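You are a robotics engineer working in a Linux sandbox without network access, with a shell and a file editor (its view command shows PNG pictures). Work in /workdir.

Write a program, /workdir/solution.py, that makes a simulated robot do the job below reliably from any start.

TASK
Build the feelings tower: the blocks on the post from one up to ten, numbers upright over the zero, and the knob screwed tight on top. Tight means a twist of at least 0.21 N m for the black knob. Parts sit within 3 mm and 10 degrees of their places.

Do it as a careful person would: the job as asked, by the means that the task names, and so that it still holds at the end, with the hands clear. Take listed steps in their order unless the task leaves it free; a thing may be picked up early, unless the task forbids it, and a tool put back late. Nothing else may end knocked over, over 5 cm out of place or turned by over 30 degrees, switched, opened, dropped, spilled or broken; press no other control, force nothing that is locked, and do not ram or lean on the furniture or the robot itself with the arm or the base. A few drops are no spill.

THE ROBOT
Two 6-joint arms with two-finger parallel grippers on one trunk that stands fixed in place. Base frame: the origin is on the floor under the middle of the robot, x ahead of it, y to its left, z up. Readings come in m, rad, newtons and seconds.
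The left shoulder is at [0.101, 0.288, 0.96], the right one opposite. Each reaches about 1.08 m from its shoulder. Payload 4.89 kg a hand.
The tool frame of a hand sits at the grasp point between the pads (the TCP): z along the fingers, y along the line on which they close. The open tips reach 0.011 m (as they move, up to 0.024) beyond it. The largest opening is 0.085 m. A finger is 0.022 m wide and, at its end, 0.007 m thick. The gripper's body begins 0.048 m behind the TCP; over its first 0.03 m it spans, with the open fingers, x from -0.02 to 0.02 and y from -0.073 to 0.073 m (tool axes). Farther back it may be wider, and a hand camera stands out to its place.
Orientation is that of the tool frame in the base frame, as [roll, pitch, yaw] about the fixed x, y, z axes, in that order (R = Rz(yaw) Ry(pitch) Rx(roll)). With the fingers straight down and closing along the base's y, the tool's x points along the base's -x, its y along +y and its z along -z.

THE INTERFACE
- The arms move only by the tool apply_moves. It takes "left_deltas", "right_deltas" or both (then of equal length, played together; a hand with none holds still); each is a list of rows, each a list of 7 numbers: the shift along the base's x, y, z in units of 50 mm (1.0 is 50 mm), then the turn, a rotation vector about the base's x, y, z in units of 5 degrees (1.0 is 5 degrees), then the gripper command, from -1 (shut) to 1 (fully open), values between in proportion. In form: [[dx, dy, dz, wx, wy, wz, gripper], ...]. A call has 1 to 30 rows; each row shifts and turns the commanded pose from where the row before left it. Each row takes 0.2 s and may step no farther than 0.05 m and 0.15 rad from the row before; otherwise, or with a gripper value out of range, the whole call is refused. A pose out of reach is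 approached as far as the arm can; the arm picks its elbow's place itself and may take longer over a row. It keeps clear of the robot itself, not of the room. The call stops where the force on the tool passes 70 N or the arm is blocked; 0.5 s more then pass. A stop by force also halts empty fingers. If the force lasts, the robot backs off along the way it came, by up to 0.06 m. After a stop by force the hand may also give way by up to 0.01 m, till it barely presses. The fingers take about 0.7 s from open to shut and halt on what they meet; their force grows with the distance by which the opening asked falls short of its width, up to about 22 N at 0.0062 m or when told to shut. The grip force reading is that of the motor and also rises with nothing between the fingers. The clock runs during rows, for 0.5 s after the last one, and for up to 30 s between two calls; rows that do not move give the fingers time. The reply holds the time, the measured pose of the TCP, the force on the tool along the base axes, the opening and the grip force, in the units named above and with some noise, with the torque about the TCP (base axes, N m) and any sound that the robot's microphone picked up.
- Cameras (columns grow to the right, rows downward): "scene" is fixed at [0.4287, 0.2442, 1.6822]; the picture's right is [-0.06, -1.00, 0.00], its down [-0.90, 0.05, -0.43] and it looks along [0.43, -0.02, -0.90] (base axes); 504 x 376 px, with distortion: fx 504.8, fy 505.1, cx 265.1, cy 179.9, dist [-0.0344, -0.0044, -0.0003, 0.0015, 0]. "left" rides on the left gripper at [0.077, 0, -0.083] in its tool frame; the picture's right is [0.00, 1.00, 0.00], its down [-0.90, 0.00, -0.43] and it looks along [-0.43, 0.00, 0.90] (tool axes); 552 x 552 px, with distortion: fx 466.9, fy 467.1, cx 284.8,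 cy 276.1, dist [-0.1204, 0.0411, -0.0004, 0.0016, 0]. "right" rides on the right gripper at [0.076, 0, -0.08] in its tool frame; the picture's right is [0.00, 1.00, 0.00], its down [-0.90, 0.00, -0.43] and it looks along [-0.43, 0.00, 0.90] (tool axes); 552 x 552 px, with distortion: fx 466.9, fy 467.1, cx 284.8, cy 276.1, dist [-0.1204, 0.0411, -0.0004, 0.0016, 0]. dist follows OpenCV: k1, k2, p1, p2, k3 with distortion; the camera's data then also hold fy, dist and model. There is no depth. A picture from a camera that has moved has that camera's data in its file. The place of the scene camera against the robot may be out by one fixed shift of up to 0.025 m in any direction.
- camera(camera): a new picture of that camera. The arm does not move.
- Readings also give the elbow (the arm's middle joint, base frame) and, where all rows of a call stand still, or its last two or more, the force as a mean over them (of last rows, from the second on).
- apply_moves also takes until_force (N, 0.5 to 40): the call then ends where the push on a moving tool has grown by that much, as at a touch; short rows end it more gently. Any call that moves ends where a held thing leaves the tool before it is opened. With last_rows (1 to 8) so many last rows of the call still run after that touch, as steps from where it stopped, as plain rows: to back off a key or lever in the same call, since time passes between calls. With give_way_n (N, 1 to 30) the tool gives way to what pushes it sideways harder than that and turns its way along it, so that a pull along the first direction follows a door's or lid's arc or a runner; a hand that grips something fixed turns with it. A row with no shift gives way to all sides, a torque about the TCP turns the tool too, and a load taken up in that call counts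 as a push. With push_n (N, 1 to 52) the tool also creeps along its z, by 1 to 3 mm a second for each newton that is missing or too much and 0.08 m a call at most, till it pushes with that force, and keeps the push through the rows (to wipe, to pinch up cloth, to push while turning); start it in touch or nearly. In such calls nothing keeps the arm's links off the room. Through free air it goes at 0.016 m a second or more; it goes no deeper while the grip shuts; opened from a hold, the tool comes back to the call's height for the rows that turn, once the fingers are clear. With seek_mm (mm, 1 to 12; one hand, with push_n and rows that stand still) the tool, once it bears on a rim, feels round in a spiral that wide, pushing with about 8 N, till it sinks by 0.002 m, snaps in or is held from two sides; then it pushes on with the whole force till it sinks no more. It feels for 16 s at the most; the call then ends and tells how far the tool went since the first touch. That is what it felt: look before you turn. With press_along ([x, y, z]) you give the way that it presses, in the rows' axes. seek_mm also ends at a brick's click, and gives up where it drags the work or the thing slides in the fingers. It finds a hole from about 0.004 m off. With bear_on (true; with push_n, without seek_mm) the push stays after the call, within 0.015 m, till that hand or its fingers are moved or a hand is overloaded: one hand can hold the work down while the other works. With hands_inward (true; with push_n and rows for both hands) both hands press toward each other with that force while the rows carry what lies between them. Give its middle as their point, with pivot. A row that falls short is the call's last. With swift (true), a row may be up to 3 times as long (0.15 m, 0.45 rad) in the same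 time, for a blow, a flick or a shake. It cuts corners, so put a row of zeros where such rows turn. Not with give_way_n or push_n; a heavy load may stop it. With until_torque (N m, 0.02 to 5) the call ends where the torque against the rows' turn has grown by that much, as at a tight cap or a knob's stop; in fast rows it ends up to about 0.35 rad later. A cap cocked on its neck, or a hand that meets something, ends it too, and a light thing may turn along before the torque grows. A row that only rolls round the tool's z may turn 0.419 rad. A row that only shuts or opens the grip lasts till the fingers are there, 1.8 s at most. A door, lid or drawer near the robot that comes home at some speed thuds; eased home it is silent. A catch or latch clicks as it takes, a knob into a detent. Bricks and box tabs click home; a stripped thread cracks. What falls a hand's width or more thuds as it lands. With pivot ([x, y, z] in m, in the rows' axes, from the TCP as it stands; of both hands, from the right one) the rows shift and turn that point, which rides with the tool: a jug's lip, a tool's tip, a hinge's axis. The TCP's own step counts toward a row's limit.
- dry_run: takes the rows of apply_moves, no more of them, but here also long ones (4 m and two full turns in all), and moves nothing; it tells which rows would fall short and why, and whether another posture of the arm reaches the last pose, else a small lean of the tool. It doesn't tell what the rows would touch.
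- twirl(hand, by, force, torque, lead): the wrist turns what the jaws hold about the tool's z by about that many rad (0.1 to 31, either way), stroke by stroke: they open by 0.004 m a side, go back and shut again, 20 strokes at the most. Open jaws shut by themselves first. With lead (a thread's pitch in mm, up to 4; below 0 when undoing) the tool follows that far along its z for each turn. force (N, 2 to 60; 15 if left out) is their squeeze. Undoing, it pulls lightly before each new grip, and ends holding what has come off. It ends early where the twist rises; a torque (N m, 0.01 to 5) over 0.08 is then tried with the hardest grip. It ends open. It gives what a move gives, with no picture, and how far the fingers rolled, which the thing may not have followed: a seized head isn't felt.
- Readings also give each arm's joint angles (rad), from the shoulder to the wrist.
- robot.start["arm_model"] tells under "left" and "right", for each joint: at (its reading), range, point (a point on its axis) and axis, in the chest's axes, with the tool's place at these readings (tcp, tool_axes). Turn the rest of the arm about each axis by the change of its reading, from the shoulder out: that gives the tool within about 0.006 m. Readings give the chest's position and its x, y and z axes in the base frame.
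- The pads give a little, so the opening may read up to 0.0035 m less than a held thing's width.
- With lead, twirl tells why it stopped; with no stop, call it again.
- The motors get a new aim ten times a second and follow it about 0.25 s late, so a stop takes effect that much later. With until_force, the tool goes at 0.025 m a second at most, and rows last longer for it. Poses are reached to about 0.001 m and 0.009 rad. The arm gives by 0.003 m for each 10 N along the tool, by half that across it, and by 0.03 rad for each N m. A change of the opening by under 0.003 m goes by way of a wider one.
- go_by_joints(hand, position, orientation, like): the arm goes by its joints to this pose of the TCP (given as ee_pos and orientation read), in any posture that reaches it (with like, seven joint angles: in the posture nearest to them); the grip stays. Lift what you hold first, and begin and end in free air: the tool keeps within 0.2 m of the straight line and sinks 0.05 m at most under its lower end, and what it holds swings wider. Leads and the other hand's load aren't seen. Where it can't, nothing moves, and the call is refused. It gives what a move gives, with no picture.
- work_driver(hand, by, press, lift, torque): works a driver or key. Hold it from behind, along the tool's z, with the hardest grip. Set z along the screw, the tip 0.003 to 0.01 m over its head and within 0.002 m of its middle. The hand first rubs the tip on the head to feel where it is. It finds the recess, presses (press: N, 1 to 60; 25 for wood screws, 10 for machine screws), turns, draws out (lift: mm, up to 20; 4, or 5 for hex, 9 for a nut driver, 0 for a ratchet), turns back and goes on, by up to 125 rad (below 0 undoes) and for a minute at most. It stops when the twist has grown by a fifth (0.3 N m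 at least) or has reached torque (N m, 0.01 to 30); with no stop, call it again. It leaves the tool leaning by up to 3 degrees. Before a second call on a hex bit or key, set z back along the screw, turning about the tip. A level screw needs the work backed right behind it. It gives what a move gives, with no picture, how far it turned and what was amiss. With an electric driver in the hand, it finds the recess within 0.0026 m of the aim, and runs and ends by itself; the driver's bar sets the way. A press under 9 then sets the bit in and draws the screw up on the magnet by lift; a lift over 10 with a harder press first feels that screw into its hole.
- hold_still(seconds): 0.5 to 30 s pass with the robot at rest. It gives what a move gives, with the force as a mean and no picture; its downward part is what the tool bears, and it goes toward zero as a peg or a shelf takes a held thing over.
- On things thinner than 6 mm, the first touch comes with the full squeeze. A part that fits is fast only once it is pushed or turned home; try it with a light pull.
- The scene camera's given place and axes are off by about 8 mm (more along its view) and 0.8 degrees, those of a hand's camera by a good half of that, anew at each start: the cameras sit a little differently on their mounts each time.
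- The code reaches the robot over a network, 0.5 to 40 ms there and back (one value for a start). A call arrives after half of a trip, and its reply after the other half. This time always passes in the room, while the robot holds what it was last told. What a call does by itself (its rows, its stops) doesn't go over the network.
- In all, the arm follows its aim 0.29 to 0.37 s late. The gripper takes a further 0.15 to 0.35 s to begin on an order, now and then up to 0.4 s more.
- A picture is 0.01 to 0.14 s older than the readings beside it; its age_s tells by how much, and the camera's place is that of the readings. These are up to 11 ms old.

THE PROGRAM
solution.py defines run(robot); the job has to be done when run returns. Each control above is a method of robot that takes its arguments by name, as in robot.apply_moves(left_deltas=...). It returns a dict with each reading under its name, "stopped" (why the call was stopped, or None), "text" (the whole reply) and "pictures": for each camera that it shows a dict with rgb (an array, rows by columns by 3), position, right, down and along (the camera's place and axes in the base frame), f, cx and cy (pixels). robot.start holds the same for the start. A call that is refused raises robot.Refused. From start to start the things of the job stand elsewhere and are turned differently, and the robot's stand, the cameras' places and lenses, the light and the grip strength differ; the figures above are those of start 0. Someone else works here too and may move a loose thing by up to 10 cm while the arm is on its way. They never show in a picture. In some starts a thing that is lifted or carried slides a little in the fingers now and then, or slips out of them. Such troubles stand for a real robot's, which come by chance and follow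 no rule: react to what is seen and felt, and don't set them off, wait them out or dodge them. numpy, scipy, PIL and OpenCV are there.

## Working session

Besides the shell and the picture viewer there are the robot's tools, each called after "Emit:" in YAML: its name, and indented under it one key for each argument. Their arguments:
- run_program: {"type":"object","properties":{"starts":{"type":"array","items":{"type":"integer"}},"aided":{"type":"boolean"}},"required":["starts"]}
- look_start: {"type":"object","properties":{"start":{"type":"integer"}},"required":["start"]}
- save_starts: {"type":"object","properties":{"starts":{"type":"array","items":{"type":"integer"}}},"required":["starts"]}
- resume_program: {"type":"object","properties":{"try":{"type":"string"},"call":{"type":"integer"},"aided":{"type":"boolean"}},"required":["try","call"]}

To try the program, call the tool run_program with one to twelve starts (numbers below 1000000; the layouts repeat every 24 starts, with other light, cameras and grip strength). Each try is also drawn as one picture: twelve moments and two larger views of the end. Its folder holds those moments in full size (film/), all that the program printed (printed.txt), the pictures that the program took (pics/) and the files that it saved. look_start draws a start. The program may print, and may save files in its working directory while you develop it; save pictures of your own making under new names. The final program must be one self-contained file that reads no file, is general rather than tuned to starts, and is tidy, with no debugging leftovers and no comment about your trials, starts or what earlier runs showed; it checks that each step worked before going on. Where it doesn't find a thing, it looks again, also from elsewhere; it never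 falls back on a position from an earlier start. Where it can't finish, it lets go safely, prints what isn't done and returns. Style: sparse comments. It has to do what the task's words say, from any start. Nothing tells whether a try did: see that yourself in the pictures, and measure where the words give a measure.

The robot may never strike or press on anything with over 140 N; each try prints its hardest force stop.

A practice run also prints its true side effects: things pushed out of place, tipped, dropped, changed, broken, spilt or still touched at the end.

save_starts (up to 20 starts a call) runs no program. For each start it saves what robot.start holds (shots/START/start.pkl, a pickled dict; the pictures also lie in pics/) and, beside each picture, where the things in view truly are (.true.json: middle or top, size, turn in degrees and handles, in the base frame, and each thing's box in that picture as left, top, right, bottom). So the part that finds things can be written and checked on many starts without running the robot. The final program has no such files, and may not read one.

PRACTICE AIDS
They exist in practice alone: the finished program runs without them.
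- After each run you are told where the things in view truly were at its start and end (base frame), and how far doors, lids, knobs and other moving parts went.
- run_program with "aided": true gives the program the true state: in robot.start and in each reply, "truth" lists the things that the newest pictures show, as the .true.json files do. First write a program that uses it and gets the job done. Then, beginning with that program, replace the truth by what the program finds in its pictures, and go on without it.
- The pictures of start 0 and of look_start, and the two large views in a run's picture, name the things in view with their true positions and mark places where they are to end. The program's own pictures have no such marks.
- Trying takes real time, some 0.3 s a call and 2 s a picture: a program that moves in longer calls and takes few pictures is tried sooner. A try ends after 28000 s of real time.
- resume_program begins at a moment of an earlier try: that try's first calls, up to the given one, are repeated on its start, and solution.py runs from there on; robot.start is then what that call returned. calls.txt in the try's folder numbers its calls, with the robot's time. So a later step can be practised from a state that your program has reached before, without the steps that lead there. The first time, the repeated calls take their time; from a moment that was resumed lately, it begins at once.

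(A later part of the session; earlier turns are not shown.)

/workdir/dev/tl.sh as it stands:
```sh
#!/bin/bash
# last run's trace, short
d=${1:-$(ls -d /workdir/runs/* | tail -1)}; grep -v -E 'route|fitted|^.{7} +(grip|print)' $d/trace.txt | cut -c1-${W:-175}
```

Emit:
run_program:
  starts: [31,32,34,41]

```text
start 31: the program ran to its end; ended at 625 s after 274 calls; force stops 0; side effects: none; picture: runs/020_start31/film.png
truly, at the start (base frame, m): tower stand middle [0.809, 0.24, 0.839], turned -92.0 degrees; number one block middle [0.928, 0.073, 0.739], turned 99.0 degrees; number two block middle [0.68, 0.252, 0.739], turned 80.0 degrees; number three block middle [0.837, 0.519, 0.739], turned -51.0 degrees; number four block middle [0.674, 0.189, 0.739], turned -8.0 degrees; number five block middle [0.833, 0.354, 0.739], turned 14.0 degrees; number six block middle [0.838, 0.061, 0.739], turned -137.0 degrees; number seven block middle [0.673, 0.382, 0.739], turned -3.0 degrees; number eight block middle [0.751, 0.129, 0.739], turned 4.0 degrees; number nine block middle [0.74, 0.453, 0.739], turned 98.0 degrees; number ten block middle [0.752, 0.044, 0.739], turned -59.0 degrees; black knob middle [0.745, 0.376, 0.741], turned 60.0 degrees; blue plug middle [0.646, -0.128, 0.737], turned 0.0 degrees; green plug middle [0.68, -0.052, 0.737], turned 0.0 degrees; white plug middle [0.714, -0.128, 0.737], turned 0.0 degrees; red plug middle [0.748, -0.052, 0.737], turned 0.0 degrees
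truly, at the end (base frame, m): tower stand middle [0.809, 0.24, 0.839], turned -92.0 degrees; number one block middle [0.81, 0.24, 0.767], turned -92.0 degrees; number two block middle [0.81, 0.24, 0.785], turned -92.0 degrees; number three block middle [0.81, 0.24, 0.803], turned -92.0 degrees; number four block middle [0.809, 0.24, 0.821], turned -92.0 degrees; number five block middle [0.809, 0.24, 0.839], turned -92.0 degrees; number six block middle [0.809, 0.24, 0.857], turned -92.0 degrees; number seven block middle [0.81, 0.24, 0.875], turned -92.0 degrees; number eight block middle [0.81, 0.24, 0.893], turned -92.0 degrees; number nine block middle [0.81, 0.24, 0.911], turned -92.0 degrees; number ten block middle [0.81, 0.24, 0.929], turned -92.0 degrees; black knob middle [0.809, 0.24, 0.948], turned 33.0 degrees; blue plug middle [0.646, -0.128, 0.737], turned 0.0 degrees
truly, parts that move: door turns from 0 (shut) to 100 (open) degrees: 0 at the start, 0 to 0 on the way, 0 at the end
625 The tower is built and the knob is tight.
calls 275 cpu 28 odd 1

start 32: the program ran to its end; ended at 1008 s after 605 calls; force stops 0; side effects: none; picture: runs/020_start32/film.png
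truly, at the start (base frame, m): tower stand middle [0.798, 0.215, 0.839], turned -87.0 degrees; number one block middle [0.917, 0.073, 0.739], turned 101.0 degrees; number two block middle [0.937, 0.227, 0.739], turned -38.0 degrees; number three block middle [0.752, 0.394, 0.739], turned -89.0 degrees; number four block middle [0.633, 0.134, 0.739], turned 90.0 degrees; number five block middle [0.855, 0.37, 0.739], turned -16.0 degrees; number six block middle [0.706, 0.182, 0.739], turned 82.0 degrees; number seven block middle [0.683, 0.304, 0.739], turned 94.0 degrees; number eight block middle [0.77, 0.056, 0.739], turned 56.0 degrees; number nine block middle [0.926, 0.356, 0.739], turned 86.0 degrees; number ten block middle [0.668, 0.032, 0.739], turned -23.0 degrees; black knob middle [0.859, 0.09, 0.741], turned 89.0 degrees; green plug middle [0.68, -0.052, 0.737], turned 1.0 degrees; blue plug middle [0.646, -0.128, 0.737], turned 1.0 degrees; red plug middle [0.748, -0.052, 0.737], turned 1.0 degrees; white plug middle [0.714, -0.128, 0.737], turned 1.0 degrees
truly, at the end (base frame, m): tower stand middle [0.798, 0.215, 0.839], turned -87.0 degrees; number one block middle [0.798, 0.215, 0.767], turned -88.0 degrees; number two block middle [0.798, 0.214, 0.785], turned -87.0 degrees; number three block middle [0.798, 0.215, 0.803], turned -87.0 degrees; number four block middle [0.798, 0.215, 0.821], turned -88.0 degrees; number five block middle [0.798, 0.215, 0.838], turned -87.0 degrees; number six block middle [0.798, 0.215, 0.856], turned -87.0 degrees; number seven block middle [0.798, 0.215, 0.874], turned -87.0 degrees; number eight block middle [0.797, 0.215, 0.892], turned -87.0 degrees; number nine block middle [0.909, 0.364, 0.739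], turned -175.0 degrees; number ten block middle [0.668, 0.032, 0.739], turned -23.0 degrees; black knob middle [0.859, 0.09, 0.741], turned 89.0 degrees; blue plug middle [0.646, -0.128, 0.737], turned 1.0 degrees
truly, parts that move: door turns from 0 (shut) to 100 (open) degrees: 0 at the start, 0 to 0 on the way, 0 at the end
113 Trying again: block 2 lies otherwise than thought
1005 Stopped: block 9 could not be put on.
1008 Not in place: block 9, block 10, the knob.
calls 606 cpu 52 odd 0

start 34: the program ran to its end; ended at 689 s after 325 calls; force stops 1, the hardest at 70 N; side effects: none; picture: runs/020_start34/film.png
truly, at the start (base frame, m): tower stand middle [0.788, 0.166, 0.839], turned -95.0 degrees; number one block middle [0.948, 0.059, 0.739], turned -133.0 degrees; number two block middle [0.667, 0.368, 0.739], turned -38.0 degrees; number three block middle [0.899, 0.392, 0.739], turned -114.0 degrees; number four block middle [0.672, 0.152, 0.739], turned -103.0 degrees; number five block middle [0.826, 0.51, 0.739], turned 30.0 degrees; number six block middle [0.85, 0.039, 0.739], turned 35.0 degrees; number seven block middle [0.669, 0.279, 0.739], turned 110.0 degrees; number eight block middle [0.74, -0.022, 0.739], turned 167.0 degrees; number nine block middle [0.791, 0.335, 0.739], turned 135.0 degrees; number ten block middle [0.674, 0.079, 0.739], turned 9.0 degrees; black knob middle [0.904, 0.237, 0.741], turned 164.0 degrees; door lever middle [0.439, 0.616, 1.021], turned to -0.0 degrees (shut 0.0, open 40.0); green plug middle [0.68, -0.102, 0.737], turned 0.0 degrees; blue plug middle [0.646, -0.178, 0.737], turned 0.0 degrees; red plug middle [0.748, -0.102, 0.737], turned 0.0 degrees
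truly, at the end (base frame, m): tower stand middle [0.789, 0.165, 0.839], turned -95.0 degrees; number one block middle [0.789, 0.166, 0.767], turned -95.0 degrees; number two block middle [0.789, 0.165, 0.785], turned -95.0 degrees; number three block middle [0.789, 0.165, 0.803], turned -95.0 degrees; number four block middle [0.789, 0.166, 0.821], turned -95.0 degrees; number five block middle [0.789, 0.165, 0.839], turned -95.0 degrees; number six block middle [0.789, 0.166, 0.857], turned -95.0 degrees; number seven block middle [0.789, 0.165, 0.875], turned -95.0 degrees; number eight block middle [0.789, 0.165, 0.893], turned -95.0 degrees; number nine block middle [0.789, 0.165, 0.911], turned -96.0 degrees; number ten block middle [0.789, 0.165, 0.929], turned -95.0 degrees; black knob middle [0.789, 0.165, 0.948], turned 147.0 degrees; door lever middle [0.439, 0.616, 1.021], turned to -0.0 degrees (shut 0.0, open 40.0); blue plug middle [0.646, -0.178, 0.737], turned 0.0 degrees
truly, parts that move: door lever turns from 0 (shut) to 40 (open) degrees: -0 at the start, -0 to -0 on the way, -0 at the end
95 Trying again: block 1 lies otherwise than thought
259 Trying again: the hand met something on its way down to block 6
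689 The tower is built and the knob is tight.
calls 326 cpu 31 odd 2

start 41: the program ran to its end; ended at 630 s after 287 calls; force stops 0; side effects: none; picture: runs/020_start41/film.png
truly, at the start (base frame, m): tower stand middle [0.796, 0.204, 0.839], turned -90.0 degrees; number one block middle [0.621, 0.183, 0.739], turned 99.0 degrees; number two block middle [0.938, 0.243, 0.739], turned 5.0 degrees; number three block middle [0.725, 0.392, 0.739], turned 61.0 degrees; number four block middle [0.684, 0.167, 0.739], turned -81.0 degrees; number five block middle [0.689, 0.279, 0.739], turned 65.0 degrees; number six block middle [0.927, 0.108, 0.739], turned 43.0 degrees; number seven block middle [0.834, 0.093, 0.739], turned -177.0 degrees; number eight block middle [0.756, 0.06, 0.739], turned -103.0 degrees; number nine block middle [0.814, 0.368, 0.739], turned -59.0 degrees; number ten block middle [0.68, 0.077, 0.739], turned -74.0 degrees; black knob middle [0.905, 0.354, 0.741], turned 25.0 degrees; green plug middle [0.68, -0.052, 0.737], turned 0.0 degrees; blue plug middle [0.646, -0.128, 0.737], turned 0.0 degrees; door middle [0.15, 0.666, 0.999], turned to 0.0 degrees (shut 0.0, open 100.0); white plug middle [0.714, -0.128, 0.737], turned 0.0 degrees
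truly, at the end (base frame, m): tower stand middle [0.796, 0.205, 0.839], turned -90.0 degrees; number one block middle [0.796, 0.205, 0.767], turned -88.0 degrees; number two block middle [0.796, 0.205, 0.785], turned -90.0 degrees; number three block middle [0.796, 0.205, 0.803], turned -91.0 degrees; number four block middle [0.797, 0.205, 0.821], turned -91.0 degrees; number five block middle [0.796, 0.205, 0.839], turned -91.0 degrees; number six block middle [0.796, 0.205, 0.857], turned -91.0 degrees; number seven block middle [0.796, 0.205, 0.875], turned -91.0 degrees; number eight block middle [0.796, 0.205, 0.893], turned -91.0 degrees; number nine block middle [0.796, 0.205, 0.911], turned -91.0 degrees; number ten block middle [0.796, 0.205, 0.929], turned -91.0 degrees; black knob middle [0.796, 0.205, 0.948], turned 10.0 degrees; blue plug middle [0.646, -0.128, 0.737], turned 0.0 degrees
truly, parts that move: door turns from 0 (shut) to 100 (open) degrees: 0 at the start, 0 to 0 on the way, 0 at the end
62 Trying again: block 1 slipped from the fingers
387 Trying again: the fingers did not close on the knob
630 The tower is built and the knob is tight.
calls 288 cpu 32 odd 2
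```

```bash
cd /workdir && cat /tmp/p1.out | tail -30; dev/tl.sh runs/020_start32 | awk '$1>330' | head -120
```

```text
0 t4.9 1 [70/40 6cm] 2 3 4 5 [17/31 16cm] 6 7 [6/8 4cm] 8 [39/0 1cm] 9 10 knob
1 t4.4 1 [-1/0 1cm] 2 [77/40 6cm] 3 4 [-105/-8 2cm] 5 [-84/8 20cm] 6 7 [5/0 2cm] 8 9 10 knob
2 t5.6 [-4/40 4cm] 1 [-19/0 3cm] 2 [-10/0 1cm] 3 4 [-64/-16 1cm] 5 [30/0 2cm] 6 7 8 9 [-10/0 1cm] 10 knob
3 t8.1 [-59/-8 0cm] 1 [31/0 2cm] 2 3 4 5 [-41/31 13cm] 6 7 [68/0 1cm] 8 [13/0 1cm] 9 10 [76/24 9cm] knob
4 t71.3 RPUSH(-140 -20 15|[-1  3]|-1.6) LDRAW(142 -56 3|[-1  2]|3.6) [105/-61 19cm] 1 [-22/-16 1cm] 2 [14/0 1cm] 3 4 5 6 7 [5/24 1cm] 8 9 10 knob
5 t7.1 [-57/16 1cm] 1 [76/31 5cm] 2 [6/0 1cm] 3 [16/0 6cm] 4 [39/0 1cm] 5 6 [-91/0 3cm] 7 [-86/31 20cm] 8 [97/8 1cm] 9 10 knob
6 t4.2 [-16/0 1cm] 1 [39/0 2cm] 2 [-6/0 1cm] 3 4 [-21/0 1cm] 5 [5/8 2cm] 6 [73/31 1cm] 7 [-0/0 3cm] 8 [77/24 5cm] 9 10 knob
7 t3.8 [-12/40 6cm] 1 2 3 4 [-76/0 1cm] 5 6 7 8 [98/16 2cm] 9 10 knob
8 t8.1 [-10/40 7cm] 1 [52/-8 3cm] 2 [1/0 1cm] 3 4 [-16/0 3cm] 5 [-8/0 4cm] 6 [4/0 1cm] 7 [-34/8 1cm] 8 [-4/0 2cm] 9 10 [-14/24 7cm] knob
9 t6.2 [-66/40 3cm] 1 [74/-8 11cm] 2 3 4 [96/24 1cm] 5 [-8/40 25cm] 6 7 8 9 10 knob
10 t4.0 1 2 3 4 5 [125/-16 6cm] 6 [20/0 0cm] 7 8 [45/0 0cm] 9 10 knob
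11 t8.5 [-55/16 7cm] 1 [9/0 2cm] 2 3 [-16/31 5cm] 4 [96/40 2cm] 5 [-21/40 22cm] 6 [-6/0 1cm] 7 [-19/0 3cm] 8 [-50/-40 1cm] 9 10 knob
12 t8.9 1 [45/-8 1cm] 2 [-28/0 2cm] 3 [11/0 4cm] 4 [-25/-16 1cm] 5 [-7/31 23cm] 6 [67/8 2cm] 7 [11/0 1cm] 8 [-38/0 1cm] 9 [-36/0 1cm] 10 knob
13 t4.3 [-18/0 1cm] 1 2 [22/0 1cm] 3 [-79/0 0cm] 4 5 6 [40/0 0cm] 7 8 9 10 [47/8 6cm] knob
14 t7.9 1 2 3 [-26/-8 0cm] 4 [-4/-16 1cm] 5 [-25/-8 1cm] 6 7 [49/0 2cm] 8 [-1/50 2cm] 9 10 knob
15 t5.9 [-62/40 21cm] 1 [-75/-8 1cm] 2 3 4 5 6 [-111/-50 30cm] 7 [30/0 2cm] 8 [-16/0 1cm] 9 10 knob
16 t4.5 1 2 3 4 5 [-102/16 1cm] 6 7 8 [82/24 1cm] 9 10 [20/16 5cm] knob
17 t4.3 1 [5/0 3cm] 2 3 4 5 [-47/0 2cm] 6 7 8 9 10 knob
18 t9.6 LDRAW(143 -56 1|[0 4]|8.2) 1 2 [49/0 1cm] 3 4 [34/31 1cm] 5 [-35/16 6cm] 6 7 8 9 10 [67/40 12cm] knob
19 t8.7 [-70/16 11cm] 1 2 3 4 5 [-16/24 27cm] 6 7 [-0/0 1cm] 8 [-127/-24 12cm] 9 10 [43/16 6cm] knob
20 t7.8 [-87/0 1cm] 1 [86/40 8cm] 2 [-13/-8 3cm] 3 [13/-8 0cm] 4 5 6 [29/40 1cm] 7 8 [-90/-8 2cm] 9 10 [86/24 11cm] knob
21 t5.1 1 [23/0 1cm] 2 [39/8 6cm] 3 [-29/0 0cm] 4 5 6 7 [-39/24 9cm] 8 9 10 knob
22 t4.8 [-18/40 6cm] 1 2 [74/0 3cm] 3 4 5 [46/-8 3cm] 6 [-68/-40 0cm] 7 8 9 10 knob
23 t4.2 1 2 3 4 5 6 7 [-46/24 2cm] 8 9 10 [88/24 7cm] knob
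 331.2 > pick 6[670.7, 182.5, 739.4] yaw 81 up 1.00
 331.2  best_grasp 6[670.7, 182.5, 739.4] yaw 81 up 1.00 -> [(673.0 196.2 757.3|-99.4 38.0 0.0) hold[-0.0, -0.0, 22.6]]  
 335.6  confirm 6 pic197 -> True 6[670.6, 182.4, 739.4] yaw 81 up 1.00 share 0.94 
 338.9  feel (672.7 196.2 757.3|-98.9 38.0 0.0) 6 -> False (672.4 196.8 757.6|-99.0 38.1 0.1) F [-0.3, -0.5, 0.6] 
 341.5  inspect -> True hold[-0.1, -0.2, 22.7] 6[669.9, 181.4, 800.1] yaw 82 up 1.00 share 0.94 
 341.5 > thread 6
 347.5  inspect -> True hold[0.3, -0.1, 23.1] 6[802.6, 124.4, 962.4] yaw -87 up 1.00 share 0.88 
 347.5  confirm stand pic204 -> True stand[797.7, 214.6, 747.9] yaw -88 up 1.00 share 1.00 
 347.5  > lay_down
 354.8   feel (656.0 185.9 756.6|-9.4 38.8 0.0) 4 -> False (655.9 186.1 758.0|-9.4 38.8 -0.2) F [-0.2, -0.6, 2.7] 
 357.6 > pick 6[669.9, 183.8, 739.4] yaw 171 up 1.00
 357.6  best_grasp 6[669.9, 183.8, 739.4] yaw 171 up 1.00 -> [(656.2 186.0 757.3|-9.3 38.0 -0.0) hold[0.0, -0.0, 22.6]]  
 358.7  confirm 6 pic210 -> True 6[669.6, 183.5, 739.4] yaw 171 up 1.00 share 1.00 
 361.9  feel (655.8 185.7 757.3|-9.0 38.0 -0.0) 6 -> False (656.0 185.7 757.5|-8.8 38.2 -0.1) F [-0.4, 0.4, 0.0] 
 364.8  inspect -> True hold[0.3, -0.1, 22.9] 6[670.3, 182.8, 799.4] yaw 171 up 1.00 share 0.94 
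 364.8 > thread 6
 368.6  inspect -> True hold[0.4, -0.0, 23.3] 6[801.6, 124.7, 965.3] yaw -87 up 1.00 share 0.90 
 368.6  confirm stand pic217 -> True stand[797.8, 214.4, 747.9] yaw -88 up 1.00 share 1.00 
 368.6  > lay_down
 374.7   feel (655.9 185.9 756.8|-9.4 38.9 0.0) 4 -> False (655.1 187.1 757.9|-9.1 38.9 -0.0) F [1.4, -0.1, 3.6] 
 377.3 > pick 6[669.2, 184.8, 739.4] yaw 171 up 1.00
 377.3  best_grasp 6[669.2, 184.8, 739.4] yaw 171 up 1.00 -> [(655.5 187.0 757.3|-9.1 38.0 -0.0) hold[-0.0, -0.0, 22.6]]  
 378.5  confirm 6 pic223 -> True 6[668.7, 184.6, 739.4] yaw 171 up 1.00 share 1.00 
 381.7  feel (654.9 186.9 757.3|-9.4 38.0 -0.0) 6 -> False (654.9 186.3 757.9|-9.6 38.0 0.2) F [1.2, -0.4, 0.2] 
 385.2  inspect -> True hold[0.6, -0.1, 23.2] 6[667.9, 184.3, 796.8] yaw 171 up 1.00 share 0.94 
 385.2 > thread 6
 389.1  inspect -> True hold[0.4, -0.1, 23.5] 6[801.1, 126.3, 967.1] yaw -87 up 1.00 share 0.88 
 389.1  confirm stand pic230 -> True stand[797.8, 214.7, 747.9] yaw -88 up 1.00 share 1.00 
 390.7  inspect -> True hold[0.5, -0.1, 23.4] 6[799.9, 214.2, 965.5] yaw -88 up 1.00 share 0.91 
 394.3  feel (798.3 200.6 949.1|92.4 38.3 0.0) 7 -> False (798.2 199.7 948.7|92.3 38.4 0.0) F [1.2, 2.2, 1.0] 
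 395.6  force -> [1.73, 2.51, 0.57]  
 399.5  feel (798.9 200.7 875.1|92.4 38.3 0.0) 8 -> False (798.7 201.2 876.2|92.3 38.3 -0.1) F [0.1, -0.8, 0.5] 
 402.3  seated 6 -> True 6[797.8, 214.7, 857.2] yaw -86 up 1.00 share 0.82 
 402.3 print 7[682.4, 303.1, 739.4] yaw 94 up 1.00 lead 0.97
 402.3 > pick 7[682.4, 303.1, 739.4] yaw 94 up 1.00
 402.3  best_grasp 7[682.4, 303.1, 739.4] yaw 94 up 1.00 -> [(682.4 303.1 751.8|3.7 0.0 0.0) hold[0.0, 0.0, 12.4]]  
 407.4  confirm 7 pic241 -> True 7[682.5, 303.2, 739.4] yaw 94 up 1.00 share 1.00 
 411.0  feel (682.5 303.2 751.8|4.1 -0.0 -0.0) 6 -> False (683.0 304.3 751.0|4.0 -0.0 0.1) F [-0.4, -0.1, -0.3] 
 415.6  inspect -> True hold[-0.2, 0.1, 12.7] 7[681.3, 303.5, 798.5] yaw 94 up 1.00 share 0.85 
 415.6 > thread 7
 415.6  > lay_down
 420.3   feel (669.8 303.5 751.1|-38.4 -0.4 0.0) 4 -> True (669.9 303.9 752.2|-38.6 -0.5 -0.1) F [-0.2, -0.1, 0.7] 
 423.0 > pick 7[670.1, 303.9, 739.4] yaw 51 up 1.00
 423.0  best_grasp 7[670.1, 303.9, 739.4] yaw 51 up 1.00 -> [(678.0 313.8 757.5|-128.6 35.0 0.0) hold[-0.0, 0.0, 22.1]]  
 427.6  confirm 7 pic253 -> True 7[670.0, 303.7, 739.4] yaw 51 up 1.00 share 1.00 
 430.9  feel (677.9 313.6 757.5|-129.1 35.0 0.0) 6 -> False (678.7 312.3 755.9|-129.0 35.1 -0.2) F [-0.3, 0.0, -0.2] 
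 435.5  inspect -> True hold[0.2, -0.7, 22.7] 7[668.6, 303.5, 798.2] yaw 51 up 1.00 share 0.89 
 435.5 > thread 7
 443.7  inspect -> True hold[0.9, -0.2, 22.9] 7[802.3, 124.5, 963.8] yaw -88 up 1.00 share 0.92 
 443.7  confirm stand pic262 -> True stand[797.7, 214.5, 747.9] yaw -87 up 1.00 share 1.00 
 445.3  inspect -> True hold[0.8, 0.1, 22.5] 7[796.9, 213.9, 964.9] yaw -88 up 1.00 share 0.89 
 448.8  feel (798.4 202.2 949.4|92.6 35.0 0.0) 7 -> False (798.5 202.4 949.1|92.5 35.1 -0.1) F [-0.1, -0.3, -0.5] 
 450.1  force -> [0.0, 0.01, -0.35]  
 453.3  feel (798.5 202.4 893.3|92.6 35.0 0.0) 8 -> False (798.5 202.4 894.0|93.0 35.0 -0.1) F [0.1, 1.0, 0.2] 
 455.9  seated 7 -> True 7[797.7, 214.5, 874.9] yaw -86 up 1.00 share 0.80 
 455.9 print 8[796.8, 43.4, 739.4] yaw 57 up 1.00 lead 1.05
 455.9 > pick 8[796.8, 43.4, 739.4] yaw 57 up 1.00
 455.9  best_grasp 8[796.8, 43.4, 739.4] yaw 57 up 1.00 -> [(793.5 45.6 753.4|-32.8 16.0 0.0) hold[-0.0, 0.0, 14.5]]  
 460.9  confirm 8 pic273 -> True 8[796.4, 43.4, 739.4] yaw 57 up 1.00 share 1.00 
 464.1  feel (793.1 45.5 753.4|-32.9 16.0 -0.0) 6 -> False (793.4 43.9 754.4|-33.0 16.0 0.0) F [1.0, 0.0, 0.8] 
 468.5  inspect -> True hold[-0.1, -0.3, 14.3] 8[795.6, 43.2, 799.3] yaw 57 up 1.00 share 0.78 
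 468.5 > thread 8
 468.5  > lay_down
 472.5   feel (768.0 67.1 752.1|-57.0 16.2 0.0) 4 -> False (768.8 66.5 753.6|-57.2 16.0 -0.1) F [0.3, 0.1, -0.5] 
 475.2 > pick 8[770.7, 63.0, 739.4] yaw 33 up 1.00
 475.2  best_grasp 8[770.7, 63.0, 739.4] yaw 33 up 1.00 -> [(782.4 70.6 757.3|-147.1 38.0 0.0) hold[-0.0, -0.0, 22.6]]  
 480.1  confirm 8 pic285 -> True 8[770.6, 63.0, 739.4] yaw 33 up 1.00 share 1.00 
 483.3  feel (782.3 70.5 757.3|-147.3 38.0 0.0) 6 -> False (782.7 69.8 757.4|-147.2 38.1 -0.1) F [0.7, -0.3, 0.2] 
 486.8  inspect -> True hold[-0.2, -0.6, 22.4] 8[771.8, 64.1, 799.0] yaw 33 up 1.00 share 0.89 
 486.8 > thread 8
 496.6  inspect -> True hold[0.5, -0.3, 23.1] 8[800.8, 125.1, 965.6] yaw -87 up 1.00 share 0.89 
 496.6  confirm stand pic293 -> True stand[797.9, 214.6, 747.9] yaw -88 up 1.00 share 1.00 
 498.2  inspect -> True hold[0.1, -0.4, 22.9] 8[798.3, 214.2, 965.9] yaw -88 up 1.00 share 0.87 
 503.9  feel (798.1 200.6 947.9|92.5 38.1 0.0) 7 -> False (798.1 200.6 948.5|92.4 38.2 -0.1) F [2.4, 1.2, 1.0] 
 505.2  force -> [2.06, 1.77, 1.19]  
 507.6  feel (798.9 201.3 910.5|92.5 38.1 0.0) 8 -> False (798.0 201.7 911.1|92.4 38.0 -0.0) F [2.0, -1.5, 2.1] 
 510.2  seated 8 -> True 8[797.9, 214.6, 892.9] yaw -88 up 1.00 share 0.89 
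 510.2 print 9[925.4, 355.0, 739.4] yaw 85 up 1.00 lead 0.66
 510.2 > pick 9[925.4, 355.0, 739.4] yaw 85 up 1.00
 510.2  best_grasp 9[925.4, 355.0, 739.4] yaw 85 up 1.00 -> [(925.4 355.0 750.3|-4.5 0.0 0.0) hold[0.0, 0.0, 10.9]]  
 516.0  confirm 9 pic306 -> True 9[925.1, 355.3, 739.5] yaw 86 up 1.00 share 1.00 
 519.5  feel (925.1 355.3 750.4|-4.3 -0.0 -0.0) 6 -> False (924.9 355.6 749.9|-4.0 -0.3 -0.2) F [0.9, -0.3, -0.5] 
 523.2  inspect -> True hold[-0.8, -0.4, 10.9] 9[926.3, 355.2, 799.2] yaw 86 up 1.00 share 0.95 
 523.2 > thread 9
 523.2  > lay_down
 529.5   feel (909.6 362.6 749.4|85.2 0.6 0.0) 4 -> False (909.4 362.9 750.5|85.4 0.7 -0.2) F [0.1, 0.8, 1.6] 
 532.1 > pick 9[909.8, 363.8, 739.5] yaw 175 up 1.00
 532.1  best_grasp 9[909.8, 363.8, 739.5] yaw 175 up 1.00 -> [(895.9 364.9 757.3|-4.6 38.0 -0.0) hold[-0.0, 0.0, 22.6]]  
 536.9  confirm 9 pic317 -> True 9[909.1, 363.5, 739.5] yaw 175 up 1.00 share 1.00 
 540.1  feel (895.2 364.6 757.3|-4.5 38.0 -0.0) 6 -> False (895.9 365.2 756.9|-4.8 38.2 -0.3) F [-0.5, 0.1, 0.1] 
 543.6  inspect -> True hold[-0.4, -0.5, 22.4] 9[908.4, 362.5, 800.3] yaw 175 up 1.00 share 0.88 
 543.6 > thread 9
 548.9  inspect -> True hold[0.7, -0.1, 24.0] 9[801.7, 124.7, 961.1] yaw -87 up 1.00 share 0.72 
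 548.9  confirm stand pic324 -> True stand[797.8, 214.7, 748.0] yaw -88 up 1.00 share 1.00 
 548.9  > lay_down
 557.9   feel (894.4 362.1 756.7|5.2 42.5 0.0) 4 -> False (895.7 363.2 758.5|5.4 42.1 0.1) F [-0.1, -0.5, -0.6] 
 560.5 > pick 9[911.2, 364.5, 739.5] yaw -175 up 1.00
 560.5  best_grasp 9[911.2, 364.5, 739.5] yaw -175 up 1.00 -> [(897.3 363.3 757.3|5.3 38.0 0.0) hold[-0.0, 0.0, 22.6]]  
 561.6  confirm 9 pic330 -> True 9[910.4, 363.5, 739.5] yaw -175 up 1.00 share 1.00 
 564.8  feel (896.5 362.2 757.3|5.3 38.0 0.0) 6 -> False (896.1 361.5 757.7|5.4 38.3 0.1) F [-0.6, -0.1, 0.6] 
 568.4  inspect -> True hold[-0.6, -0.2, 24.3] 9[911.9, 364.0, 797.8] yaw -175 up 1.00 share 0.90 
 568.4 > thread 9
 568.4  > lay_down
 571.8   feel (894.3 362.3 757.1|5.2 38.7 0.0) 4 -> False (895.5 362.0 759.1|5.4 38.8 0.1) F [0.5, -0.2, -0.5] 
 574.4 > pick 9[911.2, 363.3, 739.5] yaw -175 up 1.00
 574.4  best_grasp 9[911.2, 363.3, 739.5] yaw -175 up 1.00 -> [(897.3 362.0 757.3|5.4 38.0 0.0) hold[-0.0, 0.0, 22.6]]  
 575.6  confirm 9 pic341 -> True 9[910.5, 362.8, 739.5] yaw -174 up 1.00 share 1.00 
 578.8  feel (896.7 361.5 757.3|5.6 38.0 0.0) 6 -> False (899.1 361.4 757.8|5.9 38.1 0.1) F [-0.1, -0.3, -0.7] 
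 582.6  inspect -> True hold[-0.6, 0.0, 23.7] 9[911.6, 363.0, 797.6] yaw -175 up 1.00 share 0.91 
 582.6 > thread 9
 588.0  inspect -> True hold[0.8, 0.0, 25.5] 9[802.8, 125.3, 965.1] yaw -87 up 1.00 share 0.74 
 588.0  confirm stand pic349 -> True stand[797.8, 214.5, 748.0] yaw -88 up 1.00 share 1.00 
 588.0  > lay_down
 595.7   feel (893.5 361.9 758.0|5.2 42.1 0.0) 4 -> True (893.6 361.2 759.1|4.9 42.2 -0.4) F [-0.5, 0.1, 1.2] 
 598.3 > pick 9[910.1, 362.9, 739.5] yaw -175 up 1.00
 598.3  best_grasp 9[910.1, 362.9, 739.5] yaw -175 up 1.00 -> [(896.2 361.6 757.3|5.2 38.0 -0.0) hold[-0.0, -0.0, 22.6]]  
 599.5  confirm 9 pic355 -> True 9[908.5, 362.3, 739.5] yaw -175 up 1.00 share 1.00 
 602.8  feel (894.7 361.1 757.3|5.0 38.0 -0.0) 6 -> False (894.5 360.9 755.9|4.6 38.0 -0.1) F [-0.1, 0.0, 0.4] 
 606.5  inspect -> True hold[-1.4, -0.1, 22.7] 9[910.8, 362.0, 799.9] yaw -175 up 1.00 share 0.92 
 606.5 > thread 9
```

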